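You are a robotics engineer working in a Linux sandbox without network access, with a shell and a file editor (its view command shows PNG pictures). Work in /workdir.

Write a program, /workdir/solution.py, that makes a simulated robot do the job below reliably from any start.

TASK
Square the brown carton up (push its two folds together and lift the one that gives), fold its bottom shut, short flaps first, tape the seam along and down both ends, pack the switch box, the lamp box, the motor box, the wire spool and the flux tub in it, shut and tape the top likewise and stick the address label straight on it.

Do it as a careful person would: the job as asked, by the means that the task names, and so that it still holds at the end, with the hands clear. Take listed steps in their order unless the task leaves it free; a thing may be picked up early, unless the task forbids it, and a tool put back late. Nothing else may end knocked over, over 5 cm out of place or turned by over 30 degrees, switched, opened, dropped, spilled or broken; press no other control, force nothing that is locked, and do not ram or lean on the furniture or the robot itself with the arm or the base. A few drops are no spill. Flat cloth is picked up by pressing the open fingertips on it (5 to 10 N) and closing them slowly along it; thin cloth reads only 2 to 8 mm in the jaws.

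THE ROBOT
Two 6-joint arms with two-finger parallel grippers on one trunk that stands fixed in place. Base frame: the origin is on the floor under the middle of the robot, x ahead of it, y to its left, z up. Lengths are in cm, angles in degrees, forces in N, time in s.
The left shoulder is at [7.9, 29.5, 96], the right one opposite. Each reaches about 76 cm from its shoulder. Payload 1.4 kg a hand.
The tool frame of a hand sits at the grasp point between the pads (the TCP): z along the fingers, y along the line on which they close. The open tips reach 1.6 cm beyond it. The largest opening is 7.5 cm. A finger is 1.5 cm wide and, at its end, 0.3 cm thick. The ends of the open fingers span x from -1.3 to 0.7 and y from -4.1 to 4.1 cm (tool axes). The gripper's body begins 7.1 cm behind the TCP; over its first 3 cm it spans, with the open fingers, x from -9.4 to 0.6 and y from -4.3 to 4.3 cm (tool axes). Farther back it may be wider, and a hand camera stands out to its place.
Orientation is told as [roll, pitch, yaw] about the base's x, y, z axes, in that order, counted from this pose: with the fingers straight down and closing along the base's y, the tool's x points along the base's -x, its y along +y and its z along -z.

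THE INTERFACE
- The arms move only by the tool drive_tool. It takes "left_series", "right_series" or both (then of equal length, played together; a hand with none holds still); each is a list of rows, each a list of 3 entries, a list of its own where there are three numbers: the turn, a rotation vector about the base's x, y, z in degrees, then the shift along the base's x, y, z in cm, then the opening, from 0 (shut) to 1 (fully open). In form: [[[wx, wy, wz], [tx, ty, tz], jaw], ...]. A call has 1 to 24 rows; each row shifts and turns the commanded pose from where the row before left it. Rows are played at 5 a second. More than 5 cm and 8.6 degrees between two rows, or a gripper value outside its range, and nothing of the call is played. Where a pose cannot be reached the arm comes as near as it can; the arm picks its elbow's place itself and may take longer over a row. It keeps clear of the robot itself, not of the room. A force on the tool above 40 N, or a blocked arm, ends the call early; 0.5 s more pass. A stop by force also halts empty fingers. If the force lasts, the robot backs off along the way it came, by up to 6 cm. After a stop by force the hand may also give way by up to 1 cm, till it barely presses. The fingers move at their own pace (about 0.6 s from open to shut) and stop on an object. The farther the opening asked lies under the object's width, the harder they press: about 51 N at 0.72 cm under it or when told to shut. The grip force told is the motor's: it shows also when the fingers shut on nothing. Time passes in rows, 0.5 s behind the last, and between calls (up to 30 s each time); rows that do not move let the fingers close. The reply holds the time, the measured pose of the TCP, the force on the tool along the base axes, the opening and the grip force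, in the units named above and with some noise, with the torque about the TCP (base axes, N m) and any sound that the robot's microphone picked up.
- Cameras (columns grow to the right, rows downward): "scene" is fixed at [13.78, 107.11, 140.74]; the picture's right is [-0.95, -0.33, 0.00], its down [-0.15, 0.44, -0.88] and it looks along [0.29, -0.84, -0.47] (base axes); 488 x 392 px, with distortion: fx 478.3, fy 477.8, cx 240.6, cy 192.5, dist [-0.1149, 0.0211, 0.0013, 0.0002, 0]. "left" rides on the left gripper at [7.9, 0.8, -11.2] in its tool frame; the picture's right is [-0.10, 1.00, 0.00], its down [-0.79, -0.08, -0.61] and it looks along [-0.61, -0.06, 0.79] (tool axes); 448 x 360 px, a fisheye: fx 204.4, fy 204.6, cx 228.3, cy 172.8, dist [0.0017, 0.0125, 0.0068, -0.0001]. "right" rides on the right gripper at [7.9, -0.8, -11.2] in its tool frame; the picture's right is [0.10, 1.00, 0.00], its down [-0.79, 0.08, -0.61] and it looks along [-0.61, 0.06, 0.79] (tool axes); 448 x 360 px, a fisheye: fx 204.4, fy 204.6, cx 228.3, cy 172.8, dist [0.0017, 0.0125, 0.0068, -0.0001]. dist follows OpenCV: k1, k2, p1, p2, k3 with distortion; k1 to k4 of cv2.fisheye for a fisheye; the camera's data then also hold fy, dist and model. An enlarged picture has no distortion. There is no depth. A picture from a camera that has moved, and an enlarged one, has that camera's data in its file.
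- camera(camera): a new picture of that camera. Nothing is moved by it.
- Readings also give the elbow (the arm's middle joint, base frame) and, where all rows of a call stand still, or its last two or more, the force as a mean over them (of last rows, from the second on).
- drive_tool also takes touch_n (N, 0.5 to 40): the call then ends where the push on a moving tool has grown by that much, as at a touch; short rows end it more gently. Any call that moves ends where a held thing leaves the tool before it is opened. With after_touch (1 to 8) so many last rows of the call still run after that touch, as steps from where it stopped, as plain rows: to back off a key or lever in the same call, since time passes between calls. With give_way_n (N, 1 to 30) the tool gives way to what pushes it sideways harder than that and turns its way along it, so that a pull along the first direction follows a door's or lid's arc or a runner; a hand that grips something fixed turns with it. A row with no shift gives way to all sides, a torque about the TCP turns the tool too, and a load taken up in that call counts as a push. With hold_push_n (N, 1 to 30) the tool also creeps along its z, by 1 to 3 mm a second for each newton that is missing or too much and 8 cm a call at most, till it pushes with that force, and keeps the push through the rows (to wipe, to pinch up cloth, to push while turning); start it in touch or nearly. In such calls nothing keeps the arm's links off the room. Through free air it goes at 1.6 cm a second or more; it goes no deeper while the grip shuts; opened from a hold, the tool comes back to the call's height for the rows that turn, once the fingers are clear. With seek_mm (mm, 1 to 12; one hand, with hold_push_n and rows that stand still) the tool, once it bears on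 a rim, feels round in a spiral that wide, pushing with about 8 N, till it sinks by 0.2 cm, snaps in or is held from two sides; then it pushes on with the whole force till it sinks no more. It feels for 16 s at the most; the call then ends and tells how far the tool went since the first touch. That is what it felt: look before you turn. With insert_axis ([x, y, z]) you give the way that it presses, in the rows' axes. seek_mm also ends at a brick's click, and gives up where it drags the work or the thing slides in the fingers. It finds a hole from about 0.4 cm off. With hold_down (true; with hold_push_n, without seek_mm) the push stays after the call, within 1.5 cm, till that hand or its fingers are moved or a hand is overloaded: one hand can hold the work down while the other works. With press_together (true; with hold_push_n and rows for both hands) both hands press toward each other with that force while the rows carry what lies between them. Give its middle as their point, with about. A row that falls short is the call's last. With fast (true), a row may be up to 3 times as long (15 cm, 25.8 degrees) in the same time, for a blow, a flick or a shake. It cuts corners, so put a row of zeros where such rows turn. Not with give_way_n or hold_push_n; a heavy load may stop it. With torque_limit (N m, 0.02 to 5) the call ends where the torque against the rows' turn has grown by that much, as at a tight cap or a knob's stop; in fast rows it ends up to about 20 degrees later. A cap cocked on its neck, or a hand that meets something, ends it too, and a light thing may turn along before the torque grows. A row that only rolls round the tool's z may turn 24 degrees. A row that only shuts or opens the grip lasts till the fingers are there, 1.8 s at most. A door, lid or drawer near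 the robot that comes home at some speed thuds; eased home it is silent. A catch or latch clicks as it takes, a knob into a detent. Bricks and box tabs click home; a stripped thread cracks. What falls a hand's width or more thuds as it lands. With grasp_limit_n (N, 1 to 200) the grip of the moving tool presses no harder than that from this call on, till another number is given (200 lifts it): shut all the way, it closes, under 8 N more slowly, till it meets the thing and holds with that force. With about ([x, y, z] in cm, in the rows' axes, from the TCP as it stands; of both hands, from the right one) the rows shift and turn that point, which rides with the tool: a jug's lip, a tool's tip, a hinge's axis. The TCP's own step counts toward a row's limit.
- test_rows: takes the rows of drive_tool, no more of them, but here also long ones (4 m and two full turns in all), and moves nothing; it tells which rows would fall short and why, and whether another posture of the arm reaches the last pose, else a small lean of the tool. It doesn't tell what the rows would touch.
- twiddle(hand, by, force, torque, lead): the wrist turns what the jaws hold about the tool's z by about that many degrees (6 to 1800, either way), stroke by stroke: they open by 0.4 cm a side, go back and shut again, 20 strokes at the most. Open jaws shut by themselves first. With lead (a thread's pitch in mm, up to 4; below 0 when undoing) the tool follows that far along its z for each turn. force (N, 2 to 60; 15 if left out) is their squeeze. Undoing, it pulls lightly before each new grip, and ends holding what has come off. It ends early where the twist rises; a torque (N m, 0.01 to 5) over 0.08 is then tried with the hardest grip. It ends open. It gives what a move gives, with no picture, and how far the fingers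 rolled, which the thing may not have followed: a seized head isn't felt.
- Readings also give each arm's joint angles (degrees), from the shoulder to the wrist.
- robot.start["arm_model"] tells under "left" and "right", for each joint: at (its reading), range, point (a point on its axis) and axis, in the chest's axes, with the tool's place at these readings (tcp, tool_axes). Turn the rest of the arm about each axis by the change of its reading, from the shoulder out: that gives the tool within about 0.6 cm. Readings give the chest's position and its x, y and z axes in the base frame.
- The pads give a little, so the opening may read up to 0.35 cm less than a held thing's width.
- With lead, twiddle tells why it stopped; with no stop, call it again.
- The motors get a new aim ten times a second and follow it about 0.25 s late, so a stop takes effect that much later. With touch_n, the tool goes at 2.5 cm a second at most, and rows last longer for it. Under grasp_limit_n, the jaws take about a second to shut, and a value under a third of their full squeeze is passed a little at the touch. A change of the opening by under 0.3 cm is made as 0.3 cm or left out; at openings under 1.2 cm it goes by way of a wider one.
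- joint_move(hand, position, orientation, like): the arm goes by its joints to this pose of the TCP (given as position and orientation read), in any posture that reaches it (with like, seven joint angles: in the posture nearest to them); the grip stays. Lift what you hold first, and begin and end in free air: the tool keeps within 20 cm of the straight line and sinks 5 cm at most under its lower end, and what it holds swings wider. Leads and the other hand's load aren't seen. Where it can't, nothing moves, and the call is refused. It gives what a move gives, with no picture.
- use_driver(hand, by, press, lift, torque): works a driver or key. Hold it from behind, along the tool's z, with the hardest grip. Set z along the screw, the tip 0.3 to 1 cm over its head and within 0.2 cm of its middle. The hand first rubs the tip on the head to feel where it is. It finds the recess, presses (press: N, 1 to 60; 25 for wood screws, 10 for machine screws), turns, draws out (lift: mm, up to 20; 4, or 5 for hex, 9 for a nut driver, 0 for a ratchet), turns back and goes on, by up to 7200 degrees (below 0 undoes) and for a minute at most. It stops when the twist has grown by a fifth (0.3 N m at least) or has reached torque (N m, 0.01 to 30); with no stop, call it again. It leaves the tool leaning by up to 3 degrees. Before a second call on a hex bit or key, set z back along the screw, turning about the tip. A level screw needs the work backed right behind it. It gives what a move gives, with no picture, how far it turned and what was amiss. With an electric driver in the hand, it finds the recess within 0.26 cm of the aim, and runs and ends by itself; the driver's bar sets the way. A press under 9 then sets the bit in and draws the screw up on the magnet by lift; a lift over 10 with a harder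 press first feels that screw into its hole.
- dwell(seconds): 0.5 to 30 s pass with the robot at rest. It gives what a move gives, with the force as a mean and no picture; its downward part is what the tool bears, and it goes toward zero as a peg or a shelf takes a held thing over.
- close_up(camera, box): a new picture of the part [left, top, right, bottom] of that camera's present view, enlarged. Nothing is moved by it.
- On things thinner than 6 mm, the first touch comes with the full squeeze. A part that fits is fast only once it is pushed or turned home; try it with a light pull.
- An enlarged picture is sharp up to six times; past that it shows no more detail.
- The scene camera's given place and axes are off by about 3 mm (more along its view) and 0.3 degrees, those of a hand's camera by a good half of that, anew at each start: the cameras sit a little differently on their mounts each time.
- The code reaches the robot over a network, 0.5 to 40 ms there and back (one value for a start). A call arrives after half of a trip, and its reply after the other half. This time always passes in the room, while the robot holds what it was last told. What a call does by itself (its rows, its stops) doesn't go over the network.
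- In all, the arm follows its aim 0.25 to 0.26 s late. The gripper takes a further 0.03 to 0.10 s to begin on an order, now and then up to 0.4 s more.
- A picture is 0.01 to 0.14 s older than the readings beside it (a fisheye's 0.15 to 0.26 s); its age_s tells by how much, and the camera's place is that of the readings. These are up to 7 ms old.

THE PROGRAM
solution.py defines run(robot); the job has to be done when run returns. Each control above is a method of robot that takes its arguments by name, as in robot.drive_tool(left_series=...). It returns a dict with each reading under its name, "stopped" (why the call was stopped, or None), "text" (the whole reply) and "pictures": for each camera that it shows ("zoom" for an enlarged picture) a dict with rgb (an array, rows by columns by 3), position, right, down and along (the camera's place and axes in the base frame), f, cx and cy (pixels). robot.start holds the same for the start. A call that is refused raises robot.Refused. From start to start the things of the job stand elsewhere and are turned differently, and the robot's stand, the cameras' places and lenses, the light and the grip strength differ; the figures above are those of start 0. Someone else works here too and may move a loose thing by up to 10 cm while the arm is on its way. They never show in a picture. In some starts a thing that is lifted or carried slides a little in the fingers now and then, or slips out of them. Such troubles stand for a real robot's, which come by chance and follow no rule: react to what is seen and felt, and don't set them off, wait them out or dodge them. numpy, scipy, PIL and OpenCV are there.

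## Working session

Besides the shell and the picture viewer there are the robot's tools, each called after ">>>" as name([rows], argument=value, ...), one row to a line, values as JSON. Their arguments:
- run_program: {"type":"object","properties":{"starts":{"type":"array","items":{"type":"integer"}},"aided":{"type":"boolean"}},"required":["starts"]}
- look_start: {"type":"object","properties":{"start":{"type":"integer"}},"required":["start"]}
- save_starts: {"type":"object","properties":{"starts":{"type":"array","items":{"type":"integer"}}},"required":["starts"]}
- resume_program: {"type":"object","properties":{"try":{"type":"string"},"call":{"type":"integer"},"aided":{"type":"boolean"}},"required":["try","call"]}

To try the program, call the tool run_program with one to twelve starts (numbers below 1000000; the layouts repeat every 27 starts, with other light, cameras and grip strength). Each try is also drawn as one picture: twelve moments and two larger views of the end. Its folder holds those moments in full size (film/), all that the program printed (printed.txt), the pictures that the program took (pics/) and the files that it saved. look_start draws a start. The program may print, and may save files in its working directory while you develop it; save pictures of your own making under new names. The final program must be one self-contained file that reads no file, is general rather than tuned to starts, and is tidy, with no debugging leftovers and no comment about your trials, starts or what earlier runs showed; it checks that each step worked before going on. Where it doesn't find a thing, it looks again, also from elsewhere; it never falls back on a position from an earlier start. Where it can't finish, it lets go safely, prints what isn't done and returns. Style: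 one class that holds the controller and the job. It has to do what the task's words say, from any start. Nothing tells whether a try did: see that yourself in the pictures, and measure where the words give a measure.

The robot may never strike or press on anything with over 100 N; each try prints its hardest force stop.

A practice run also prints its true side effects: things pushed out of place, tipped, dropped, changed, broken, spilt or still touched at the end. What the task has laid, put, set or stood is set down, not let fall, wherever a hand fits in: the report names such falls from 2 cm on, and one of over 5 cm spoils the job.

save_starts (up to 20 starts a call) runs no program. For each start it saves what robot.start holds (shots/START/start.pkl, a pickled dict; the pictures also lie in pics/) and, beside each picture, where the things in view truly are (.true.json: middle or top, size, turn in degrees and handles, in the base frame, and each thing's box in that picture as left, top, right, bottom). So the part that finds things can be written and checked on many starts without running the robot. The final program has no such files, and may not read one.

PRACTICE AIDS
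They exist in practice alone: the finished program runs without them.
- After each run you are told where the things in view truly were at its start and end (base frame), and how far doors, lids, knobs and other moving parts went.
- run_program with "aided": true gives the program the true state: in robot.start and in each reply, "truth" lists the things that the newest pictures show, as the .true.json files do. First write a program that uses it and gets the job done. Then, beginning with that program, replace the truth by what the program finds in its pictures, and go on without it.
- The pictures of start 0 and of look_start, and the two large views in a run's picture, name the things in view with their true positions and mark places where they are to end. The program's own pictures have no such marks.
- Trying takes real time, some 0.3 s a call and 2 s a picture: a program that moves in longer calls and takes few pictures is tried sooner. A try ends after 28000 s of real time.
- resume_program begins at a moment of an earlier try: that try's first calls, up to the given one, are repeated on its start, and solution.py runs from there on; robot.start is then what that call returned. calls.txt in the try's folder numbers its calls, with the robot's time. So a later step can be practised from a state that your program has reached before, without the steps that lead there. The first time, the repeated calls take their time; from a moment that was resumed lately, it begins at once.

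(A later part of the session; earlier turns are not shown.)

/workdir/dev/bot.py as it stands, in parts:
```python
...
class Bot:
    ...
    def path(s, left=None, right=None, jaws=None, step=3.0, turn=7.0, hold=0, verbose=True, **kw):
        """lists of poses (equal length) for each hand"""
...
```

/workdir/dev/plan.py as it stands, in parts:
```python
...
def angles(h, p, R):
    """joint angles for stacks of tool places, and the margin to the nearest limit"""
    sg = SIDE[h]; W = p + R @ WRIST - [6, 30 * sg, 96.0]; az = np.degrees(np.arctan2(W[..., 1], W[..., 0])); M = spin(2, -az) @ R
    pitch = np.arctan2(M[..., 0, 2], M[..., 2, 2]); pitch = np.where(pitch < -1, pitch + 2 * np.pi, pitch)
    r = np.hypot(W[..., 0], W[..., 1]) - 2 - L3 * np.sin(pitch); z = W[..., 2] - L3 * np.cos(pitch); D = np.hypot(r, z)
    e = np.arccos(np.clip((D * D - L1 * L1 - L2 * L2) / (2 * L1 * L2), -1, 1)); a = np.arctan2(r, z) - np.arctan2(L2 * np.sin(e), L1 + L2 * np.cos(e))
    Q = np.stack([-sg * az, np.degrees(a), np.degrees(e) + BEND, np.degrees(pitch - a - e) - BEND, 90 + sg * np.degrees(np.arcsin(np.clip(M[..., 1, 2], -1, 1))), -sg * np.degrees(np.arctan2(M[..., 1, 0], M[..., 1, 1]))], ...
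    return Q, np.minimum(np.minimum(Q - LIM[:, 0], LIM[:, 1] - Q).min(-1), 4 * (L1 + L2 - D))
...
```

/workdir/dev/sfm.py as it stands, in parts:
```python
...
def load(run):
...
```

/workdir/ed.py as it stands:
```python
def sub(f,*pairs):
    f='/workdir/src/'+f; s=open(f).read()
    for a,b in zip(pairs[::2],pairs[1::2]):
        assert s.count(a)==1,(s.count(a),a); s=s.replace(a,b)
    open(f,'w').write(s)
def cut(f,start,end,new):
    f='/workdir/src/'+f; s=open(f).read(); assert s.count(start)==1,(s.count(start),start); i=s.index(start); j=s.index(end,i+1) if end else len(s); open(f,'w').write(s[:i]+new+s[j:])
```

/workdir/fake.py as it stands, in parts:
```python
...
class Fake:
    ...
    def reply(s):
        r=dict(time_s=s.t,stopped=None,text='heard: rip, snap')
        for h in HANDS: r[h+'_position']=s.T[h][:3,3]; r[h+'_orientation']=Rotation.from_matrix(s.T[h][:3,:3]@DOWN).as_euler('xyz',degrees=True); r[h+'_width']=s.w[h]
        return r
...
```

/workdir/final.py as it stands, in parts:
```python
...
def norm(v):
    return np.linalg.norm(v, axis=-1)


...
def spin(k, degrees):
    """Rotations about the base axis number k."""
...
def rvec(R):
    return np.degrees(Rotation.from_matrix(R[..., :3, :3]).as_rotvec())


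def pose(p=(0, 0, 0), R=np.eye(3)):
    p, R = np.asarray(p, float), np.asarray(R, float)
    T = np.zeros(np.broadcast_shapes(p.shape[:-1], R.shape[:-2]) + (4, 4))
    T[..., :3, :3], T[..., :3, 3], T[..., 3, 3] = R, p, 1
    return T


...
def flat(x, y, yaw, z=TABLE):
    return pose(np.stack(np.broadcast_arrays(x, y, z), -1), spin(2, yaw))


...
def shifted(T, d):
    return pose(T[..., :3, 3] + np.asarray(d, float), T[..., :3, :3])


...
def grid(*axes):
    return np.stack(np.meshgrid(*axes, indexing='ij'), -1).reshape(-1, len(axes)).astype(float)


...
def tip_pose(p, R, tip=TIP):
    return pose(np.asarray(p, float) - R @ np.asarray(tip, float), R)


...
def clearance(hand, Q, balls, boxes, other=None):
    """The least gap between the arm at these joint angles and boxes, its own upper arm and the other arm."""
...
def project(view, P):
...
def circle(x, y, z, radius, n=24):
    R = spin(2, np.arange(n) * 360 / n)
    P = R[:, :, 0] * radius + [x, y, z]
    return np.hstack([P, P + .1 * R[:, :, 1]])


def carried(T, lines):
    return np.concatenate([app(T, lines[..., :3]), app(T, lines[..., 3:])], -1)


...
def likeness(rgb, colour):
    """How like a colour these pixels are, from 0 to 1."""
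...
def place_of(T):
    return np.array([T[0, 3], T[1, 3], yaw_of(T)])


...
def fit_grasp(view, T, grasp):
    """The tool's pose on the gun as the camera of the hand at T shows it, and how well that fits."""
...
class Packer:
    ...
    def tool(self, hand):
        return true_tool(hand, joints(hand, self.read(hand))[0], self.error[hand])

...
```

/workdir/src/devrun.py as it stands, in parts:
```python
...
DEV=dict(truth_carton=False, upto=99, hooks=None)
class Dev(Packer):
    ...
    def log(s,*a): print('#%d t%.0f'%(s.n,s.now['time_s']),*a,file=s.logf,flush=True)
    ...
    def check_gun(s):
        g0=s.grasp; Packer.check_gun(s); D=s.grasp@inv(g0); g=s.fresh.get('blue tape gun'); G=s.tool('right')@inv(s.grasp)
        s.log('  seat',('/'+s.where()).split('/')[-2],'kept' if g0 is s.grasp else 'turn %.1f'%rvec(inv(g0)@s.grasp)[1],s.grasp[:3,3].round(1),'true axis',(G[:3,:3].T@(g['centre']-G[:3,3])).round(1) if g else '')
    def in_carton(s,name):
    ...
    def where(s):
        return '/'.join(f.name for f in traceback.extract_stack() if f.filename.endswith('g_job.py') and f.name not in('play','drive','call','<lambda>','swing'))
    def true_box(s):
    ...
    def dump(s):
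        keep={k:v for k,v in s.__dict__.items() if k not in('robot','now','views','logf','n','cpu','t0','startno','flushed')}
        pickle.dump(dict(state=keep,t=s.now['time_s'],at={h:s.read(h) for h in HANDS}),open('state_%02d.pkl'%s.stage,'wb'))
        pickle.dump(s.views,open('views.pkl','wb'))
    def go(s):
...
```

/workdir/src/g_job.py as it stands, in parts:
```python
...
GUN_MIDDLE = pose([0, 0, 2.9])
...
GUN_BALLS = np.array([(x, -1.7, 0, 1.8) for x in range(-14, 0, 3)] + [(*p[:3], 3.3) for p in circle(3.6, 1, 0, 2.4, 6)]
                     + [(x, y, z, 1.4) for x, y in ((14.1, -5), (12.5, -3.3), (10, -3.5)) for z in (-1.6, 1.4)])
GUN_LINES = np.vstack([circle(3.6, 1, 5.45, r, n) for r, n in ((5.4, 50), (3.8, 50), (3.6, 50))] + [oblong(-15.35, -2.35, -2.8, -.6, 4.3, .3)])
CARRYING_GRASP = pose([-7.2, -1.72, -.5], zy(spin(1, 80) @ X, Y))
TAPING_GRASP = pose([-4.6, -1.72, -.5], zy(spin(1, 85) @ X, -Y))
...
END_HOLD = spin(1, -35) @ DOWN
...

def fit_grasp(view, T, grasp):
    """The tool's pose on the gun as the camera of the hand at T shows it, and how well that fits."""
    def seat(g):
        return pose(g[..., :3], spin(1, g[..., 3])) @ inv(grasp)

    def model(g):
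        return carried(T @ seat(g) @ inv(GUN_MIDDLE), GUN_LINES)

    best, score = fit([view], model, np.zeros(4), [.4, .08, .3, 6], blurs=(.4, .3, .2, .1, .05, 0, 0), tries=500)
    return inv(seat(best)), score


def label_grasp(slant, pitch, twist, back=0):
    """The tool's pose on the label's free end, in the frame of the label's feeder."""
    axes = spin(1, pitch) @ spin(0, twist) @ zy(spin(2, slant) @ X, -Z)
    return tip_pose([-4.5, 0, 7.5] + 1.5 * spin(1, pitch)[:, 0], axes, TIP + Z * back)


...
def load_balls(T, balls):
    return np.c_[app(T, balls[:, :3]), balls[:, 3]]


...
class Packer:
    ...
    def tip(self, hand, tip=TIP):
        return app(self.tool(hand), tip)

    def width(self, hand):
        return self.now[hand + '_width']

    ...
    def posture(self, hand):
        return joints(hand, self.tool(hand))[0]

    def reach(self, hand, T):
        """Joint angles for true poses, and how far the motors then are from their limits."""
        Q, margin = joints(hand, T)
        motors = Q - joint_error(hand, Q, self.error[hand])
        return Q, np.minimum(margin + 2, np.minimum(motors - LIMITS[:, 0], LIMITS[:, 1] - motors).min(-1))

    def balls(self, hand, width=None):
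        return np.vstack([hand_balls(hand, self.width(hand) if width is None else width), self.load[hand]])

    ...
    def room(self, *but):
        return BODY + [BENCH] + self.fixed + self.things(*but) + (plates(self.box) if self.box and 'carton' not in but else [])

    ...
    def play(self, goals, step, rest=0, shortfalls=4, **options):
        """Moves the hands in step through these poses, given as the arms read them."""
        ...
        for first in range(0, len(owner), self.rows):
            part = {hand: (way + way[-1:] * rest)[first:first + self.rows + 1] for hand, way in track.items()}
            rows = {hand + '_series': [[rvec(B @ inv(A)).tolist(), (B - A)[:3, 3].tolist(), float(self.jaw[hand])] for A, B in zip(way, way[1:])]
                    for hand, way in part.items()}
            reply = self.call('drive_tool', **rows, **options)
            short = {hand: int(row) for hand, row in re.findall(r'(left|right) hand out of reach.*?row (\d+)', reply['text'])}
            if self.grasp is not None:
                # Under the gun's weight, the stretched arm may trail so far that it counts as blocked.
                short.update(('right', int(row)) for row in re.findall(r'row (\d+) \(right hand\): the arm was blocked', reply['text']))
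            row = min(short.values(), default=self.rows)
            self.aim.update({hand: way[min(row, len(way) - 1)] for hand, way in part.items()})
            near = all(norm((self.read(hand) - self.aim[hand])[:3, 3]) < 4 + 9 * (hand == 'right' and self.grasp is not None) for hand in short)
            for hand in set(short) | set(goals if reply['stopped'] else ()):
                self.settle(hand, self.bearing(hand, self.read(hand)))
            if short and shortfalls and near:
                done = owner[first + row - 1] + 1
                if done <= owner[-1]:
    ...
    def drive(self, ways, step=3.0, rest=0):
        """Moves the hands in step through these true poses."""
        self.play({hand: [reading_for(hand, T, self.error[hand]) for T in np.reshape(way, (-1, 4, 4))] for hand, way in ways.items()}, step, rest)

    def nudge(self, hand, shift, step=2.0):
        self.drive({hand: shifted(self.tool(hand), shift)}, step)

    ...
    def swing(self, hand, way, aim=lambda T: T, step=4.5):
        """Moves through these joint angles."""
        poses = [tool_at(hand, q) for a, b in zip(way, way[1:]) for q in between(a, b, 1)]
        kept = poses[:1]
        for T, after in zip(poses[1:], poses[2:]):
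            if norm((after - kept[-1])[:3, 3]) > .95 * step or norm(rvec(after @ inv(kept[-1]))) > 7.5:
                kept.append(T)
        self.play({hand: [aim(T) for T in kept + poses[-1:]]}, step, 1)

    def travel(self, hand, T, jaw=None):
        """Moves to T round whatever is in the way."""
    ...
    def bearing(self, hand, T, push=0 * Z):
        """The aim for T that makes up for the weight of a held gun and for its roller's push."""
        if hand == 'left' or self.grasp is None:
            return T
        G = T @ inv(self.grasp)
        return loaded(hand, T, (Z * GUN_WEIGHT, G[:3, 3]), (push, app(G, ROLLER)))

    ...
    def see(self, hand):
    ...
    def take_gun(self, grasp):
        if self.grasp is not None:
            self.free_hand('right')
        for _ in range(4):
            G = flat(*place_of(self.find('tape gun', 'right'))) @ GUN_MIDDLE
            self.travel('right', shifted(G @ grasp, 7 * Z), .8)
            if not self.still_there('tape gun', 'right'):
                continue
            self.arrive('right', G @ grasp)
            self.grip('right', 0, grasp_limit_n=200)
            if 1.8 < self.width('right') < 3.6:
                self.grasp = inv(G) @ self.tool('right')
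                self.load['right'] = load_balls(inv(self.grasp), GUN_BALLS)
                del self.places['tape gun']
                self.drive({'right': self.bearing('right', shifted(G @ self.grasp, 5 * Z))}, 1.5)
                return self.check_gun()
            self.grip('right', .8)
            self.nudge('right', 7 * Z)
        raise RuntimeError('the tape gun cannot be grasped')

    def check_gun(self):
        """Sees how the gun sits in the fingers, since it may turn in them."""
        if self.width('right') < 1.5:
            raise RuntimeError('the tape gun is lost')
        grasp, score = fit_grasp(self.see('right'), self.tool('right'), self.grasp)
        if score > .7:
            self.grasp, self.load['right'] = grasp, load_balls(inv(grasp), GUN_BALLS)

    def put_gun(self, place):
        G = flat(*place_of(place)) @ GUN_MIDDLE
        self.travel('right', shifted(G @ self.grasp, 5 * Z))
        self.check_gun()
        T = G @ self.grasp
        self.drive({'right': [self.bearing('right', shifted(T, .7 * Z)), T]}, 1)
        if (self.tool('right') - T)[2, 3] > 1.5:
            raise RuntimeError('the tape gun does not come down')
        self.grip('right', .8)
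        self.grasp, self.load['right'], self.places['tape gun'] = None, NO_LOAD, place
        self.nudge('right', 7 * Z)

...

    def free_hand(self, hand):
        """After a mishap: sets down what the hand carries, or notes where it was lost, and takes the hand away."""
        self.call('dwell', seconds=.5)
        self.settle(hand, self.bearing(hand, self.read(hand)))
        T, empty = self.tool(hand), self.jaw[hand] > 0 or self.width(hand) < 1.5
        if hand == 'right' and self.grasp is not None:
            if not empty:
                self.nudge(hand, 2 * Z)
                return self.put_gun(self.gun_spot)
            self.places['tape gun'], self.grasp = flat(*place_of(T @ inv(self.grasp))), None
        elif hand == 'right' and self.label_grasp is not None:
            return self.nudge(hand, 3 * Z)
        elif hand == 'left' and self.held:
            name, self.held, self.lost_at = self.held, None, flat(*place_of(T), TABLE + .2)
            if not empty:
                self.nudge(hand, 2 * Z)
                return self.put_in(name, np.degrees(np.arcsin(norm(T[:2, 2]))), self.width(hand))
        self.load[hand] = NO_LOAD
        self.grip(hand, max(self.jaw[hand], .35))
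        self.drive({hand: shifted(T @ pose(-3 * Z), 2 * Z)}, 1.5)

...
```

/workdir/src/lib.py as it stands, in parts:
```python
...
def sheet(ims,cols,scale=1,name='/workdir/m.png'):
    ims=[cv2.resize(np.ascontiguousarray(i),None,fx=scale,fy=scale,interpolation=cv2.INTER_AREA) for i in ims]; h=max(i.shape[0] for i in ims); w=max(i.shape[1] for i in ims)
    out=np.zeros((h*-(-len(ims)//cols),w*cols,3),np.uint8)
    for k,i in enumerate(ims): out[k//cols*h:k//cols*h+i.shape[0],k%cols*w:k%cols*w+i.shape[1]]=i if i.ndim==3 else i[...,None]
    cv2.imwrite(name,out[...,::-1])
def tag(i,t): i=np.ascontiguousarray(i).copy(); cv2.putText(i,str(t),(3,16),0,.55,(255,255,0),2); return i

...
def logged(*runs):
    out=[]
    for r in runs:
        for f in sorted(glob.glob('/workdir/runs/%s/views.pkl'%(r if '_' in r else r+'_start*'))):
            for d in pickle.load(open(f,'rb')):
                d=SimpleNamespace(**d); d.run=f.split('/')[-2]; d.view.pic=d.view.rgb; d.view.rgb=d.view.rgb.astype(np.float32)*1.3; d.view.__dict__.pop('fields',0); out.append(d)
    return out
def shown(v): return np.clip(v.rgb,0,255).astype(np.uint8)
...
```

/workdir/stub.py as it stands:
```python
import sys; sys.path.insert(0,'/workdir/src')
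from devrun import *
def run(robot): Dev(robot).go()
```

```bash
cd /workdir; export OMP_NUM_THREADS=1 OPENBLAS_NUM_THREADS=1; cat > t.py <<'E'
import sys; sys.path.insert(0,'/workdir/src')
from lib import *
GUN_BLUE=[grid(np.linspace(-15.3,-2.4,14),[-2.8,-.6],[-1.4,1.4]), circle(3.6,1,2.5,3.6)[:,:3]]
def coarse(view,T,grasp):
    blue=(likeness(view.rgb,'blue')>.15)-.5
    def cover(g):
        mask=np.zeros(blue.shape,np.uint8)
        for P in GUN_BLUE:
            P=app(inv(g),P); P=P[P[:,0]>1]
            if len(P): cv2.fillConvexPoly(mask,cv2.convexHull(project(view,app(T,P)).round().astype(np.int32)),1)
        return (blue*mask).sum()
    A=np.arange(-60,61,2.); G=pose(np.tile(grasp[:3,3],(len(A),1)),spin(1,A)@grasp[:3,:3]); ok=(G[:,0,2]>-.15)&(G[:,0,2]<.9)
    sc=np.array([cover(g) for g in G[ok]]); return G[ok][sc.argmax()],sc.max()
lean=lambda g: np.degrees(np.arcsin(g[0,2]))
def true_lean(v):
    g=v.truth.get('blue tape gun'); T=v.tool['right']; d=T[:3,:3].T@(np.array(g['centre'])-g['handles'][0]); return np.degrees(np.arcsin(d[2]/norm(d[[0,2]])))
for v in [v for v in logged('112_start43') if hasattr(v,'th')]:
    g,s=coarse(v.view,v.tool['right'],v.nom); g2,s2=fit_grasp(v.view,v.tool['right'],g)
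    print('%.0f coarse %.0f (%.0f) fine %.1f (%.2f)'%(true_lean(v),lean(g),s,lean(g2),s2))
R_=[]
for v in logged('106'):
    if 'check_gun' in v.where and 'blue tape gun' in v.truth:
        g,s=coarse(v.view,v.tool['right'],v.grasp); g2,s2=fit_grasp(v.view,v.tool['right'],v.grasp); R_.append((v.grasp[0,3]<-6,true_lean(v),lean(g),s,lean(g2),s2))
R_=np.array(R_)
for c in (1,0):
    r=R_[R_[:,0]==c]; print(c,len(r),'coarse err',np.percentile(r[:,2]-r[:,1],[0,10,50,90,100]),'fine err',np.percentile(r[:,4]-r[:,1],[0,10,50,90,100]),'score',r[:,3].min(),np.percentile(r[:,5],[0,10,50]),'true',np.percentile(r[:,1],[0,10,50,90,100]))
E
python t.py
```

```text
10 coarse 5 (2960) fine 8.9 (1.02)
29 coarse 35 (3322) fine 33.3 (0.85)
38 coarse 43 (3380) fine 41.6 (0.54)
51 coarse 59 (3492) fine 81.3 (0.44)
57 coarse 63 (2908) fine 71.4 (0.51)
57 coarse 63 (2868) fine 71.5 (0.54)
57 coarse 63 (2842) fine 70.4 (0.55)
57 coarse 63 (2915) fine 68.3 (0.46)
58 coarse 63 (3072) fine 70.5 (0.51)
60 coarse 63 (2606) fine 67.6 (0.60)
51 coarse 57 (3464) fine 86.6 (0.36)
8 coarse 8 (6018) fine 7.7 (1.11)
22 coarse 28 (4144) fine 21.2 (1.18)
25 coarse 28 (3741) fine 24.7 (1.18)
25 coarse 28 (3775) fine 24.7 (1.17)
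25 coarse 28 (3832) fine 25.2 (1.16)
25 coarse 28 (3870) fine 25.6 (1.09)
25 coarse 28 (3836) fine 25.6 (1.10)
25 coarse 28 (3894) fine 25.5 (1.10)
1 31 coarse err [-14.92 -10.53  -6.3    3.82  11.3 ] fine err [-13.87  -4.12  -0.77   1.02   1.99] score 2212.5 [0.86 1.   1.22] true [ 9.45  9.7  10.52 11.32 33.4 ]
0 80 coarse err [-4.67 -2.56 -0.96  0.03  1.99] fine err [-2.4  -1.5  -0.78  0.1   1.8 ] score 5077.0 [0.83 1.06 1.15] true [4.54 4.98 5.62 6.37 9.83]
```

```bash
cd /workdir; export OMP_NUM_THREADS=1 OPENBLAS_NUM_THREADS=1; cat > t.py <<'E'
from ed import *
cut('g_job.py','def fit_grasp(','def label_grasp(','''def lean_of(grasp):
    return np.degrees(np.arcsin(grasp[0, 2]))


def leaning(grasp, lean):
    """This grasp with the fingers leaning so far toward the gun's head."""
    return pose(grasp[:3, 3], spin(1, lean_of(grasp) - lean) @ grasp[:3, :3])


def fit_grasp(view, T, grasp):
    """The tool's pose on the gun as the camera of the hand at T shows it."""
    blue = (likeness(view.rgb, 'blue') > .15) - .5

    def cover(guess):
        mask = np.zeros(blue.shape, np.uint8)
        for P in (app(inv(guess), part) for part in GUN_BLUE):
            if P[:, 0].max() > 1:
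                cv2.fillConvexPoly(mask, cv2.convexHull(project(view, app(T, P[P[:, 0] > 1])).astype(np.int32)), 1)
        return (blue * mask).sum()

    def seat(g):
        return pose(g[..., :3], spin(1, g[..., 3])) @ inv(grasp)

    swung = max((leaning(grasp, lean) for lean in range(0, 61, 2)), key=cover)
    if abs(lean_of(swung) - lean_of(grasp)) > 16:
        grasp = swung
    best, score = fit([view], lambda g: carried(T @ seat(g) @ inv(GUN_MIDDLE), GUN_LINES), np.zeros(4), [.4, .08, .3, 6],
                      blurs=(.4, .3, .2, .1, .05, 0, 0), tries=500)
    return inv(seat(best)) if score > .7 else grasp


''')
sub('g_job.py',"CARRYING_GRASP = ","GUN_BLUE = [grid(np.linspace(-15.3, -2.4, 14), [-2.8, -.6], [-1.4, 1.4]), circle(3.6, 1, 2.5, 3.6)[:, :3]]\nCARRYING_GRASP = ",
"""        grasp, score = fit_grasp(self.see('right'), self.tool('right'), self.grasp)
        if score > .7:
            self.grasp, self.load['right'] = grasp, load_balls(inv(grasp), GUN_BALLS)
""","""        self.grasp = fit_grasp(self.see('right'), self.tool('right'), self.grasp)
        self.load['right'] = load_balls(inv(self.grasp), GUN_BALLS)
""",
"""        G = flat(*place_of(place)) @ GUN_MIDDLE
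        self.travel('right', shifted(G @ self.grasp, 5 * Z))
        self.check_gun()
        T = G @ self.grasp
        self.drive({'right': [self.bearing('right', shifted(T, .7 * Z)), T]}, 1)
        if (self.tool('right') - T)[2, 3] > 1.5:
""","""        \"\"\"Lays the gun down; if it hangs further than the hand can make up for, its head lands first.\"\"\"
        def lying():
            return flat(*place_of(place)) @ GUN_MIDDLE @ leaning(self.grasp, min(lean_of(self.grasp), 42))

        self.travel('right', shifted(lying(), Z * max(5, .4 * lean_of(self.grasp) - 12)))
        self.check_gun()
        self.drive({'right': [self.bearing('right', shifted(lying(), .7 * Z)), lying()]}, 1)
        if (self.tool('right') - lying())[2, 3] > 2:
""",
"the arm was blocked', reply['text']))","the arm was blocked', reply['stopped'] or ''))",
"""        self.check_gun()
        self.travel('left', S @ tip_pose([-7.5, 0, 7.8], END_HOLD), .9)
""","""        self.check_gun()
        if lean_of(self.grasp) > 17:
            raise RuntimeError('the tape gun has turned in the fingers')
        self.travel('left', S @ tip_pose([-7.5, 0, 7.8], END_HOLD), .9)
""",
"""    def free_hand(self, hand):""","""    def rise(self, hand):
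        \"\"\"Lifts the hand straight up till its load is clear of everything.\"\"\"
        ups = np.arange(2., 21)
        way = shifted(self.tool(hand), ups[:, None] * Z)
        Q, margin = self.reach(hand, way)
        gap = clearance(hand, Q, self.balls(hand), self.room())
        self.drive({hand: self.bearing(hand, way[np.argmax(np.minimum(gap, 3) - 9 * (margin < 0) - .02 * ups)])}, 1.5)

    def free_hand(self, hand):""",
"""                self.nudge(hand, 2 * Z)
                return self.put_gun""","""                self.check_gun()
                self.rise(hand)
                return self.put_gun""",
"""                self.nudge(hand, 2 * Z)
                return self.put_in""","""                self.rise(hand)
                return self.put_in""")
E
python t.py; sed -i "s/'kept' if g0 is s.grasp else 'turn %.1f'%rvec(inv(g0)@s.grasp)\[1\]/'lean %.0f'%lean_of(s.grasp)/" src/devrun.py; cp stub.py solution.py; sed -i 's/^def run/DEV["upto"]=2\ndef run/' solution.py; grep -n -A12 "== 18" runs/106_start41/log.txt | cut -c1-250; grep -h "beyond reach" runs/106*/log.txt runs/099*/log.txt | cut -c1-140 | awk '{print $5,$6}' | sort | uniq -c
```

```text
78:#501 t1048 == 18 sticking the label on real 2034 cpu 136
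79-#504 t1054   found label [ 41.7 -44.3  24.9] off [-0.2 -0.2  0.3] -0.1 1.55
80-#509 t1063   beyond reach right attempt/stick_label/take_label/peel_label -1 [ -51.   -1.  135.   29.   42. -121.]
81-#510 t1065   ! play attempt/stick_label/take_label/peel_label stopped in row 3 (right hand): the held thing left the tool; the commanded pose is now the measured one
82-#511 t1065   ! settle attempt/stick_label/take_label/peel_label/settle None
83-#511 t1065 TROUBLE  |     ~~~~~~~~~^^^^^^^^^^^^^^^^^^^^^^^^^^^^^^^^^^^^^^^^^^^^^^^^^^^^^^^^^^^^^^^^^^^^^^^^^^^^^^^^^^^^^^^^^^^^^^^^^^^^^^^^^^^^^^^^^^^^^^^^^^^^^^^^^ |   File "/workdir/src/g_job.py", line 180, in play |     raise RuntimeError('an a
84-#513 t1067   ! settle attempt/let_go/free_hand/settle None
85-#517 t1072   ! settle attempt/let_go/free_hand/settle None
86-#525 t1089   carton [ 42   1 -35  -2  91  92  90  90]  off [-0.1  0.  -0.2 -0. ] [-1 -2  0  0] sc 0.65 ev 160/160
87-#528 t1101   found label [ 47.8 -44.3 134. ] off [ 0.1 -0.2  0.4] 0.0 1.33
88-#528 t1101   travel failed right [ 53.35 -49.91  84.57] [-30.  84.  14. 131.  78. 141.] margin -49 gaps [ 5.5  -0.83]
89-#528 t1101 TROUBLE  @ label_grasp(slant, pitch, twist, 4), .35) |     ~~~~~~~~~~~^^^^^^^^^^^^^^^^^^^^^^^^^^^^^^^^^^^^^^^^^^^^^^^^^^^^^^^ |   File "/workdir/src/devrun.py", line 81, in travel |     try: return Packer.travel(s,hand,T,jaw) |         
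90-#530 t1104   ! settle attempt/let_go/free_hand/settle None
      1 left attempt/square_up/push_folds
      7 left attempt/stand_up/raise_carton
      1 left attempt/tape/run_tape
      2 right attempt/let_go/free_hand
      2 right attempt/stick_label/nudge
      1 right attempt/stick_label/take_label/peel_label
```

>>> resume_program(try="106_start43", call=60, aided=true)

```text
start 43: the program ran to its end; ended at 117 s after 17 calls; force stops 0; side effects: none; picture: runs/113_start43/film.png
truly, at the start (base frame, cm): switch box middle [48.2, 35.8, 75.6], turned -81.0 degrees; brown carton inside top [44.9, 11.5, 81.8], turned -88.0 degrees; lamp box middle [56.3, 40.4, 75.7], turned 8.0 degrees; motor box middle [56.5, 32.8, 76.1], turned 3.0 degrees; wire spool middle [40.3, 39.0, 75.8], turned 96.0 degrees; flux tub middle [41.3, 31.1, 76.3], turned -84.0 degrees; address label middle [55.1, -42.1, 81.5], turned -103.0 degrees; brown carton back bottom flap middle [41.0, -3.7, 75.1], turned to 0.0 degrees (shut 90.0, open 0.0); brown carton front bottom flap middle [40.5, 11.3, 74.2], turned to 0.0 degrees (shut 90.0, open 0.0); brown carton left bottom flap middle [40.8, 14.3, 74.8], turned to 0.0 degrees (shut 90.0, open 0.0); brown carton back wall middle [50.4, -3.3, 75.1], turned to 178.0 degrees (shut 90.0, open 0.0); brown carton left wall middle [49.8, 14.6, 74.8], turned to 2.0 degrees (shut 90.0, open 0.0); brown carton back top flap middle [59.8, -3.0, 75.1], turned to 0.0 degrees (shut 90.0, open 0.0); blue tape gun middle [49.8, -27.3, 76.9], turned 2.0 degrees; order tray middle [48.7, 35.8, 74.6], turned -84.0 degrees; brown carton front top flap middle [59.3, 12.0, 74.2], turned to 0.0 degrees (shut 90.0, open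 0.0)
truly, at the end (base frame, cm): brown carton middle [49.9, 11.6, 74.2], turned -88.0 degrees; switch box middle [48.2, 35.8, 75.6], turned -81.0 degrees; brown carton inside top [44.9, 11.5, 81.8], turned -88.0 degrees; lamp box middle [56.3, 40.4, 75.7], turned 8.0 degrees; motor box middle [56.5, 32.8, 76.1], turned 3.0 degrees; wire spool middle [40.3, 39.0, 75.8], turned 96.0 degrees; flux tub middle [41.3, 31.1, 76.3], turned -84.0 degrees; address label middle [55.1, -42.1, 81.5], turned -103.0 degrees; blue tape gun middle [37.5, -52.2, 76.9], turned -97.0 degrees; label feeder middle [58.8, -42.9, 77.7], turned -103.0 degrees; order tray middle [48.7, 35.8, 74.6], turned -84.0 degrees; brown carton back bottom flap middle [41.0, -3.7, 75.1], turned to 0.0 degrees (shut 90.0, open 0.0); brown carton back wall middle [50.4, -3.3, 75.1], turned to 178.0 degrees (shut 90.0, open 0.0); brown carton left bottom flap middle [40.8, 14.3, 74.8], turned to 0.0 degrees (shut 90.0, open 0.0)
truly, parts that move: brown carton back bottom flap turns from 90 (shut) to 0 (open) degrees: 0 at the start, 0 to 0 on the way, 0 at the end; brown carton front bottom flap turns from 90 (shut) to 0 (open) degrees: 0 at the start, 0 to 0 on the way, 0 at the end; brown carton left bottom flap turns from 90 (shut) to 0 (open) degrees: 0 at the start, 0 to 0 on the way, 0 at the end; brown carton back wall turns from 90 (shut) to 0 (open) degrees: 178 at the start, 178 to 178 on the way, 178 at the end; brown carton left wall turns from 90 (shut) to 0 (open) degrees: 2 at the start, 2 to 2 on the way, 2 at the end; brown carton back top flap turns from 90 (shut) to 0 (open) degrees: 0 at the start, 0 to 0 on the way, 0 at the end; brown carton front top flap turns from 90 (shut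) to 0 (open) degrees: 0 at the start, 0 to 0 on the way, 0 at the end; brown carton right bottom flap turns from 90 (shut) to 0 (open) degrees: -0 at the start, -0 to -0 on the way, -0 at the end
done
```

```bash
cd /workdir; cut -c1-200 runs/113*/log.txt
```

```text
#0 t81 resume (np.float64(0.04472135954999007), '/workdir/runs/106_start43/state_01.pkl')
#0 t81   spots [ 45.5  -4.  -90. ] [ 43.   0. -35.] [ 38.1 -52.5 -97.5]
#0 t81 == 1 clearing the gun away real 2 cpu 2
#3 t90   found tape gun [ 50.  -27.1   2.2] off [ 0.2  0.2 -0.2] 0.2 1.30
#11 t104   seat clear_gun_away lean 10 [-7.1 -1.8 -0.1] true axis [-0.2 -0.1  0.5]
#14 t111   seat clear_gun_away lean 10 [-7.1 -1.9 -0.2] true axis [ 0.  -0.1  0.2]
#17 t117 == done real 57 cpu 6
```

```bash
cd /workdir; cat > solution.py <<'E'
import sys; sys.path.insert(0,'/workdir/src')
from devrun import *
DEV['upto']=2
class D(Dev):
    done=False
    def call(s,control,**kw):
        if not s.done and s.where().endswith('put_gun/travel'):
            s.done=True; rows=kw['right_series']; z=[[[0,0,0],[0,0,0],0.]]*3
            Dev.call(s,control,right_series=rows[:4]); Dev.call(s,control,right_series=z,grasp_limit_n=12); Dev.call(s,control,right_series=z,grasp_limit_n=200)
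            s.log('drooped',s.fresh.get('blue tape gun',{}).get('tilt')); kw['right_series']=rows[4:]
        return Dev.call(s,control,**kw)
def run(robot): D(robot).go()
E
```

```text
(no output)
```

>>> resume_program(try="106_start43", call=60, aided=true)

```text
start 43: the program ran to its end; ended at 169 s after 47 calls; force stops 0; side effects: none; picture: runs/114_start43/film.png
truly, at the start (base frame, cm): switch box middle [48.2, 35.8, 75.6], turned -81.0 degrees; brown carton inside top [44.9, 11.5, 81.8], turned -88.0 degrees; lamp box middle [56.3, 40.4, 75.7], turned 8.0 degrees; motor box middle [56.5, 32.8, 76.1], turned 3.0 degrees; wire spool middle [40.3, 39.0, 75.8], turned 96.0 degrees; flux tub middle [41.3, 31.1, 76.3], turned -84.0 degrees; address label middle [55.1, -42.1, 81.5], turned -103.0 degrees; brown carton back bottom flap middle [41.0, -3.7, 75.1], turned to 0.0 degrees (shut 90.0, open 0.0); brown carton front bottom flap middle [40.5, 11.3, 74.2], turned to 0.0 degrees (shut 90.0, open 0.0); brown carton left bottom flap middle [40.8, 14.3, 74.8], turned to 0.0 degrees (shut 90.0, open 0.0); brown carton back wall middle [50.4, -3.3, 75.1], turned to 178.0 degrees (shut 90.0, open 0.0); brown carton left wall middle [49.8, 14.6, 74.8], turned to 2.0 degrees (shut 90.0, open 0.0); brown carton back top flap middle [59.8, -3.0, 75.1], turned to 0.0 degrees (shut 90.0, open 0.0); blue tape gun middle [49.8, -27.3, 76.9], turned 2.0 degrees; order tray middle [48.7, 35.8, 74.6], turned -84.0 degrees; brown carton front top flap middle [59.3, 12.0, 74.2], turned to 0.0 degrees (shut 90.0, open 0.0)
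truly, at the end (base frame, cm): brown carton middle [49.9, 11.6, 74.2], turned -88.0 degrees; switch box middle [48.2, 35.8, 75.6], turned -81.0 degrees; brown carton inside top [44.9, 11.5, 81.8], turned -88.0 degrees; lamp box middle [56.3, 40.4, 75.7], turned 8.0 degrees; motor box middle [56.5, 32.8, 76.1], turned 3.0 degrees; wire spool middle [40.3, 39.0, 75.8], turned 96.0 degrees; flux tub middle [41.3, 31.1, 76.3], turned -84.0 degrees; address label middle [50.4, -46.8, 81.5], turned -144.0 degrees; blue tape gun middle [37.6, -52.3, 76.9], turned -98.0 degrees; label feeder middle [52.6, -49.8, 77.7], turned -144.0 degrees; order tray middle [48.7, 35.8, 74.6], turned -84.0 degrees; brown carton left bottom flap middle [40.8, 14.3, 74.8], turned to 0.0 degrees (shut 90.0, open 0.0); brown carton front bottom flap middle [40.5, 11.3, 74.2], turned to 0.0 degrees (shut 90.0, open 0.0); brown carton left wall middle [49.8, 14.6, 74.8], turned to 2.0 degrees (shut 90.0, open 0.0); brown carton back bottom flap middle [41.0, -3.7, 75.1], turned to 0.0 degrees (shut 90.0, open 0.0); brown carton back wall middle [50.4, -3.3, 75.1], turned to 178.0 degrees (shut 90.0, open 0.0)
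truly, parts that move: brown carton back bottom flap turns from 90 (shut) to 0 (open) degrees: 0 at the start, 0 to 0 on the way, 0 at the end; brown carton front bottom flap turns from 90 (shut) to 0 (open) degrees: 0 at the start, 0 to 0 on the way, 0 at the end; brown carton left bottom flap turns from 90 (shut) to 0 (open) degrees: 0 at the start, 0 to 0 on the way, 0 at the end; brown carton back wall turns from 90 (shut) to 0 (open) degrees: 178 at the start, 178 to 178 on the way, 178 at the end; brown carton left wall turns from 90 (shut) to 0 (open) degrees: 2 at the start, 2 to 2 on the way, 2 at the end; brown carton back top flap turns from 90 (shut) to 0 (open) degrees: 0 at the start, 0 to 0 on the way, 0 at the end; brown carton front top flap turns from 90 (shut) to 0 (open) degrees: 0 at the start, 0 to 0 on the way, 0 at the end; brown carton right bottom flap turns from 90 (shut) to 0 (open) degrees: -0 at the start, -0 to -0 on the way, -0 at the end
Trouble in clearing the gun away: an arm was stopped: stopped in row 12 (right hand): the arm was blocked; the commanded pose is now the measured one.
done
```

```bash
cd /workdir; cut -c1-200 runs/114*/log.txt; sed -n 503,513p runs/106_start41/calls.txt; cat > t.py <<'E'
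import sys; sys.path.insert(0,'/workdir/src')
from lib import *
V=[v for v in logged('106_start41') if v.stage==18 and 'find' in v.where]
for v in V[:3]: print(v.n,v.where,v.truth.get('address label'),v.truth.get('label feeder'))
sheet([tag(shown(v.view),v.n) for v in V[:3]],3,1)
E
python t.py
```

```text
#0 t81 resume (np.float64(0.04472135954999007), '/workdir/runs/106_start43/state_01.pkl')
#0 t81   spots [ 45.5  -4.  -90. ] [ 43.   0. -35.] [ 38.1 -52.5 -97.5]
#0 t81 == 1 clearing the gun away real 2 cpu 2
#3 t90   found tape gun [ 50.  -27.1   2.2] off [ 0.2  0.2 -0.2] 0.2 1.29
#11 t104   seat clear_gun_away lean 9 [-7.2 -1.8 -0.1] true axis [-0.2 -0.2  0.3]
#14 t108 drooped 29
#15 t113   ! call attempt/clear_gun_away/put_gun/travel stopped in row 20 (right hand): the arm was blocked; the commanded pose is now the measured one
#16 t114   ! call attempt/clear_gun_away/put_gun/travel/settle None
#17 t117   ! call attempt/clear_gun_away/put_gun/travel stopped in row 12 (right hand): the arm was blocked; the commanded pose is now the measured one
#18 t118   ! call attempt/clear_gun_away/put_gun/travel/settle None
#18 t118   travel failed right [ 37.22 -45.09  81.81] [-28.  26. 110.  41.  99.  69.] margin 48 gaps [5.5  3.97]
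#18 t118 TROUBLE , shortfalls - 1, **options) |     ~~~~~~~~~^^^^^^^^^^^^^^^^^^^^^^^^^^^^^^^^^^^^^^^^^^^^^^^^^^^^^^^^^^^^^^^^^^^^^^^^^^^^^^^^^^^^^^^^^^^^^^^^^^^^^^^^^^^^^ |   File "/workdir/src/g_job.
#20 t120   ! call attempt/let_go/free_hand/settle None
#24 t124   ! call attempt/let_go/free_hand/settle None
#25 t124   seat let_go lean 60 [-7.2 -1.8 -0.1] true axis [ 0.  -0.1  1.3]
#28 t131   seat free_hand lean 60 [-7.2 -1.8 -0.1] true axis [ 0.2 -0.1  1.1]
#35 t147   found tape gun [ 37.2 -53.3 -94.2] off [-0.  -0.  -0.1] -0.2 1.33
#42 t162   seat clear_gun_away lean 8 [-7.3 -1.9 -0.4] true axis [-0.  -0.3 -0.3]
#44 t163   seat clear_gun_away lean 10 [-7.3 -1.9 -0.2] true axis [ 0.1 -0.3  0.2]
#47 t169 == done real 148 cpu 10
503 1054.3 s drive_tool
504 1054.3 s camera
505 1058.7 s drive_tool
506 1060.2 s drive_tool
507 1060.9 s drive_tool
508 1061.6 s drive_tool
509 1063.1 s drive_tool
510 1064.7 s drive_tool
511 1065.4 s joint_move
512 1066.4 s dwell
513 1067.1 s joint_move
504 attempt/stick_label/take_label/peel_label/find/look {'name': 'address label', 'centre': [41.8, -44.0, 81.5], 'size': [5.6, 9.0, 0.0], 'yaw': -65.0, 'tilt': 0, 'foot_top_z': [81.4, 81.6]} {'name': 'label feeder', 'centre': [45.3, -42.4, 77.7], 'size': [12.0, 11.8, 7.5], 'yaw': -65.0, 'tilt': 0, 'foot_top_z': [74.0, 81.5]}
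528 attempt/stick_label/take_label/peel_label/find/look {'name': 'address label', 'centre': [47.8, -44.1, 81.6], 'size': [5.6, 9.0, 0.0], 'yaw': -136.0, 'tilt': 1, 'foot_top_z': [81.5, 81.7]} {'name': 'label feeder', 'centre': [45.3, -42.4, 77.7], 'size': [12.0, 11.8, 7.5], 'yaw': -65.0, 'tilt': 0, 'foot_top_z': [74.0, 81.5]}
546 attempt/stick_label/take_label/peel_label/find/look {'name': 'address label', 'centre': [47.8, -44.1, 81.6], 'size': [5.6, 9.0, 0.0], 'yaw': -136.0, 'tilt': 1, 'foot_top_z': [81.5, 81.7]} {'name': 'label feeder', 'centre': [45.3, -42.4, 77.7], 'size': [12.0, 11.8, 7.5], 'yaw': -65.0, 'tilt': 0, 'foot_top_z': [74.0, 81.5]}
```

View /workdir/m.png

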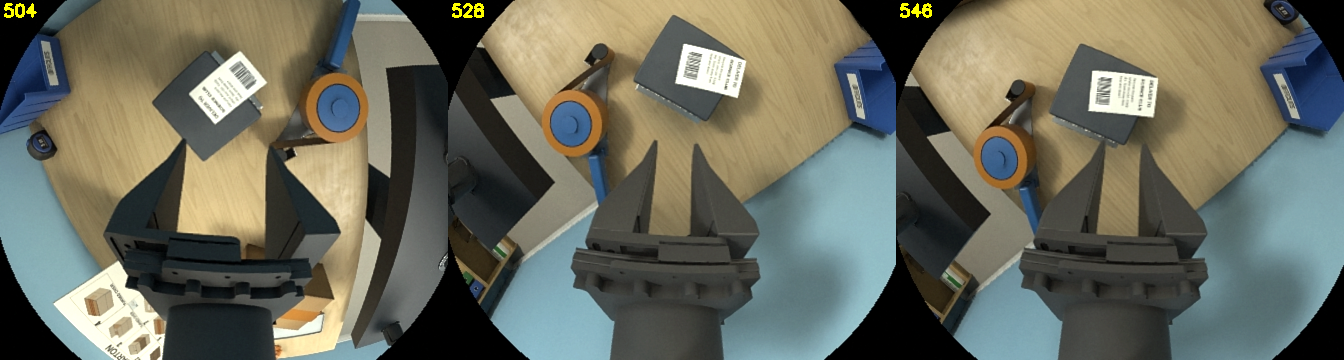

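```bash
cd /workdir; export OMP_NUM_THREADS=1 OPENBLAS_NUM_THREADS=1; cat > t.py <<'E'
from ed import *
cut('g_job.py','def fit_grasp(','def label_grasp(','''def swung_grasp(view, T, grasp):
    """The grasp with the lean that the gun's blue parts show in the view of the hand at T, if its head has dropped; else None."""
    blue = (likeness(view.rgb, 'blue') > .15) - .5

    def cover(lean):
        mask = np.zeros(blue.shape, np.uint8)
        for P in (app(inv(leaning(grasp, lean)), part) for part in GUN_BLUE):
            if P[:, 0].max() > 1:
                cv2.fillConvexPoly(mask, cv2.convexHull(project(view, app(T, P[P[:, 0] > 1])).astype(np.int32)), 1)
        return (blue * mask).sum()

    lean = max(range(0, 61, 2), key=cover)
    return leaning(grasp, lean) if lean > lean_of(grasp) + 16 else None


def fit_grasp(view, T, grasp):
    """The tool's pose on the gun as the view of the hand at T shows it."""
    def seat(g):
        return pose(g[..., :3], spin(1, g[..., 3])) @ inv(grasp)

    def model(g):
        return carried(T @ seat(g) @ inv(GUN_MIDDLE), GUN_LINES)

    best, score = fit([view], model, np.zeros(4), [.4, .08, .3, 6], blurs=(.4, .3, .2, .1, .05, 0, 0), tries=500)
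    return inv(seat(best)) if score > .7 else grasp


''')
sub('g_job.py',"""        self.grasp = fit_grasp(self.see('right'), self.tool('right'), self.grasp)
""","""        view, T = self.see('right'), self.tool('right')
        swung = swung_grasp(view, T, self.grasp)
        self.grasp = fit_grasp(view, T, self.grasp if swung is None else swung)
""",
"""        \"\"\"Moves through these joint angles.\"\"\"""","""        \"\"\"Moves through these joint angles, with an eye on a carried gun.\"\"\"""",
"""        self.play({hand: [aim(T) for T in kept + poses[-1:]]}, step, 1)
""","""        kept = [aim(T) for T in kept + poses[-1:]]
        while hand == 'right' and self.grasp is not None and len(kept) > 6:
            self.play({hand: kept[:5]}, step)
            kept = kept[5:]
            if swung_grasp(self.see(hand), self.tool(hand), self.grasp) is not None:
                raise RuntimeError('the tape gun has turned in the fingers')
        self.play({hand: kept}, step, 1)
""")
E
python t.py; cat > solution.py <<'E'
import sys; sys.path.insert(0,'/workdir/src')
from devrun import *
import lib
ims=[]
class D(Dev):
    def snap(s):
        l=s.fresh.get('address label'); s.log('label',l and (l['centre'],l['yaw'],l['tilt'],l['foot_top_z']),'tip',s.tip('right').round(1),s.posture('right').round(),s.now['right_contact_force'],s.width('right'))
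        ims.append(s.robot.camera(camera='right')['pictures']['right']['rgb']); ims.append(s.robot.close_up(camera='scene',box=[350,70,440,150])['pictures']['zoom']['rgb']); pickle.dump(ims,open('ims.pkl','wb'))
    def grip(s,hand,jaw,**k):
        if s.where().endswith('peel_label'):
            f=sys._getframe(1).f_locals; s.log('grasp',f['slant'],f['pitch'],f['twist'],'in K',app(inv(f['K']),s.tip('right')),rvec(inv(f['K']@label_grasp(f['slant'],f['pitch'],f['twist']))@s.tool('right'))); s.snap()
        Dev.grip(s,hand,jaw,**k)
        if s.where().endswith('peel_label'): s.snap(); s.rows=2; s.on=1
    def call(s,control,**kw):
        r=Dev.call(s,control,**kw)
        if getattr(s,'on',0):
            s.snap(); s.on+=1
            if r['stopped'] or s.on>4: raise SystemExit
        return r
def run(robot):
    try: D(robot).go()
    except SystemExit: pass
E
```

```text
(no output)
```

>>> resume_program(try="106_start41", call=501, aided=true)

```text
start 41: the program ran to its end; ended at 1218 s after 87 calls; force stops 1, the hardest at 40 N; side effects: parcel label is still touched; parcel label does not stay where it was left; picture: runs/115_start41/film.png
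truly, at the start (base frame, cm): brown carton middle [41.3, 12.8, 74.2], turned -93.0 degrees; switch box middle [39.5, 35.5, 75.6], turned -87.0 degrees; brown carton inside top [36.3, 13.0, 81.8], turned -93.0 degrees; lamp box middle [48.0, 39.3, 75.7], turned 2.0 degrees; motor box middle [47.5, 31.7, 76.1], turned -3.0 degrees; wire spool middle [32.0, 39.5, 75.8], turned 90.0 degrees; flux tub middle [32.2, 31.5, 76.3], turned -90.0 degrees; address label middle [41.8, -44.0, 81.5], turned -65.0 degrees; brown carton back bottom flap middle [31.2, -1.7, 75.1], turned to 0.0 degrees (shut 90.0, open 0.0); brown carton back wall middle [40.6, -2.2, 75.1], turned to 178.0 degrees (shut 90.0, open 0.0); brown carton front bottom flap middle [31.9, 13.2, 74.2], turned to 0.0 degrees (shut 90.0, open 0.0); brown carton left bottom flap middle [32.4, 16.2, 74.8], turned to 0.0 degrees (shut 90.0, open 0.0); brown carton left wall middle [41.4, 15.8, 74.8], turned to 2.0 degrees (shut 90.0, open 0.0); order tray middle [40.0, 35.5, 74.6], turned -90.0 degrees; brown carton back top flap middle [49.9, -2.6, 75.1], turned to 0.0 degrees (shut 90.0, open 0.0); blue tape gun middle [39.5, -21.9, 76.9], turned 0.0 degrees
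truly, at the end (base frame, cm): brown carton middle [46.1, 7.0, 79.7], turned -35.0 degrees; address label middle [30.7, -40.7, 94.5], turned 171.0 degrees; blue tape gun middle [25.0, -41.5, 76.9], turned 57.0 degrees; label feeder middle [45.3, -42.4, 77.7], turned -65.0 degrees; order tray middle [40.0, 35.5, 74.6], turned -90.0 degrees; orange t-shirt middle [53.9, 59.7, 77.1], its own corners (two of the hem, then the upper outer ends) [[57.1, 60.8, 74.9], [54.5, 61.5, 74.1], [48.1, 68.3, 74.1], [56.6, 49.7, 74.2]], the middle of its top edge [49.5, 58.0, 74.2], 21% lying open; brown carton left wall middle [33.1, 6.7, 79.7], turned to 88.0 degrees (shut 90.0, open 0.0); brown carton left top flap middle [36.3, 4.6, 84.9], turned to 90.7 degrees (shut 90.0, open 0.0); brown carton back wall middle [37.7, -5.9, 79.7], turned to 92.0 degrees (shut 90.0, open 0.0); brown carton back top flap middle [39.8, -2.7, 85.3], turned to 90.3 degrees (shut 90.0, open 0.0); brown carton front top flap middle [43.9, 3.9, 85.3], turned to 90.2 degrees (shut 90.0, open 0.0); brown carton right top flap middle [47.4, -3.5, 84.8], turned to 92.4 degrees (shut 90.0, open 0.0)
truly, parts that move: brown carton back bottom flap turns from 90 (shut) to 0 (open) degrees: 0 at the start, -14.5 to 90.5 on the way, 90 at the end; brown carton back wall turns from 90 (shut) to 0 (open) degrees: 178 at the start, 45 to 178 on the way, 92 at the end; brown carton front bottom flap turns from 90 (shut) to 0 (open) degrees: 0 at the start, -1.5 to 90.4 on the way, 90 at the end; brown carton left bottom flap turns from 90 (shut) to 0 (open) degrees: 0 at the start, 0 to 150.9 on the way, 89.7 at the end; brown carton left wall turns from 90 (shut) to 0 (open) degrees: 2 at the start, 2 to 135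 on the way, 88 at the end; brown carton back top flap turns from 90 (shut) to 0 (open) degrees: 0 at the start, -1.1 to 90.4 on the way, 90.3 at the end; brown carton left top flap turns from 90 (shut) to 0 (open) degrees: 0 at the start, -80.1 to 160.4 on the way, 90.7 at the end; brown carton front top flap turns from 90 (shut) to 0 (open) degrees: 0 at the start, -14.6 to 90.3 on the way, 90.2 at the end
Trouble in sticking the label on: an arm was stopped: stopped in row 3 (right hand): the force on the tool passed its limit at 40 N (the readings are from after the stop); the commanded pose is now the measured one.
Trouble in sticking the label on: the label is not to be seen.
Trouble in sticking the label on: the label is not to be seen.
Trouble in sticking the label on: the label is not to be seen.
FAILED 18 RuntimeError('gave up')
```

```bash
cd /workdir; cut -c1-220 runs/115*/log.txt; cat > t.py <<'E'
import sys; sys.path.insert(0,'/workdir/src')
from lib import *
I=pickle.load(open(glob.glob('runs/115*/ims.pkl')[0],'rb'))
sheet([cv2.resize(i[90:290,110:350],(300,250)) for i in I[0::2]][:4]+[cv2.resize(i,(300,250)) for i in I[1::2]][:4],min(4,len(I)//2),1)
E
python t.py
```

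```text
#0 t1048 resume (np.float64(0.03999999999999856), '/workdir/runs/106_start41/state_18.pkl')
#0 t1048 == 18 sticking the label on real 0 cpu 0
#3 t1054   found label [ 41.8 -44.3  25. ] off [-0.1 -0.2  0.3] 0.0 1.56
#7 t1061 grasp 0.0 40.0 40.0 in K [-3.16 -0.21  6.85] [ 0.61 -0.58 -0.69]
#7 t1061 label ([41.8, -44.0, 81.8], -65.0, 0, [81.4, 82.2]) tip [ 39.  -45.8  81.1] [ -42.   14.  142.   -2.   44. -107.] [-3.5, 0.3, 4.1] 2.62
#8 t1062   ! call attempt/stick_label/take_label/peel_label/grip stopped in row 3 (right hand): the force on the tool passed its limit at 40 N (the readings are from after the stop); the commanded pose is now the measure
#9 t1063   ! call attempt/stick_label/take_label/peel_label/grip/settle None
#9 t1063 TROUBLE aim[hand]]}, 1, 3, **options) |     ~~~~~~~~~^^^^^^^^^^^^^^^^^^^^^^^^^^^^^^^^^^^^^^^^^^^ |   File "/workdir/src/g_job.py", line 205, in play |     raise RuntimeError('an arm was stopped: %s' % (reply['st
#11 t1065   ! call attempt/let_go/free_hand/settle None
#15 t1069   ! call attempt/let_go/free_hand/settle None
#23 t1087   carton [ 42   1 -35  -2  91  92  90  90]  off [-0.1  0.  -0.2 -0. ] [-1 -2  0  0] sc 0.67 ev 165/166
#31 t1111 TROUBLE )), self.find('label', 'right') |                                                                                     ~~~~~~~~~^^^^^^^^^^^^^^^^^^ |   File "/workdir/src/devrun.py", line 71, in find |   
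#33 t1114   ! call attempt/let_go/free_hand/settle None
#37 t1119   ! call attempt/let_go/free_hand/settle None
#45 t1135   carton [ 42   1 -35  -2  91  92  90  90]  off [-0.  0. -0. -0.] [-1 -2  0  0] sc 0.63 ev 148/149
#53 t1157 TROUBLE )), self.find('label', 'right') |                                                                                     ~~~~~~~~~^^^^^^^^^^^^^^^^^^ |   File "/workdir/src/devrun.py", line 71, in find |   
#55 t1160   ! call attempt/let_go/free_hand/settle None
#59 t1165   ! call attempt/let_go/free_hand/settle None
#67 t1181   carton [ 42   1 -35  -2  91  92  90  90]  off [-0.1  0.1 -0.1 -0. ] [-1 -2  0  0] sc 0.63 ev 148/149
#75 t1203 TROUBLE )), self.find('label', 'right') |                                                                                     ~~~~~~~~~^^^^^^^^^^^^^^^^^^ |   File "/workdir/src/devrun.py", line 71, in find |   
#77 t1206   ! call attempt/let_go/free_hand/settle None
#81 t1210   ! call attempt/let_go/free_hand/settle None
#85 t1218 FAILED sticking the label on Traceback (most recent call last):
  File "/workdir/src/devrun.py", line 105, in go
    if not s.attempt(text,step): raise RuntimeError('gave up')
                                 ^^^^^^^^^^^^^^^^^^^^^^^^^^^^^
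RuntimeError: gave up
```

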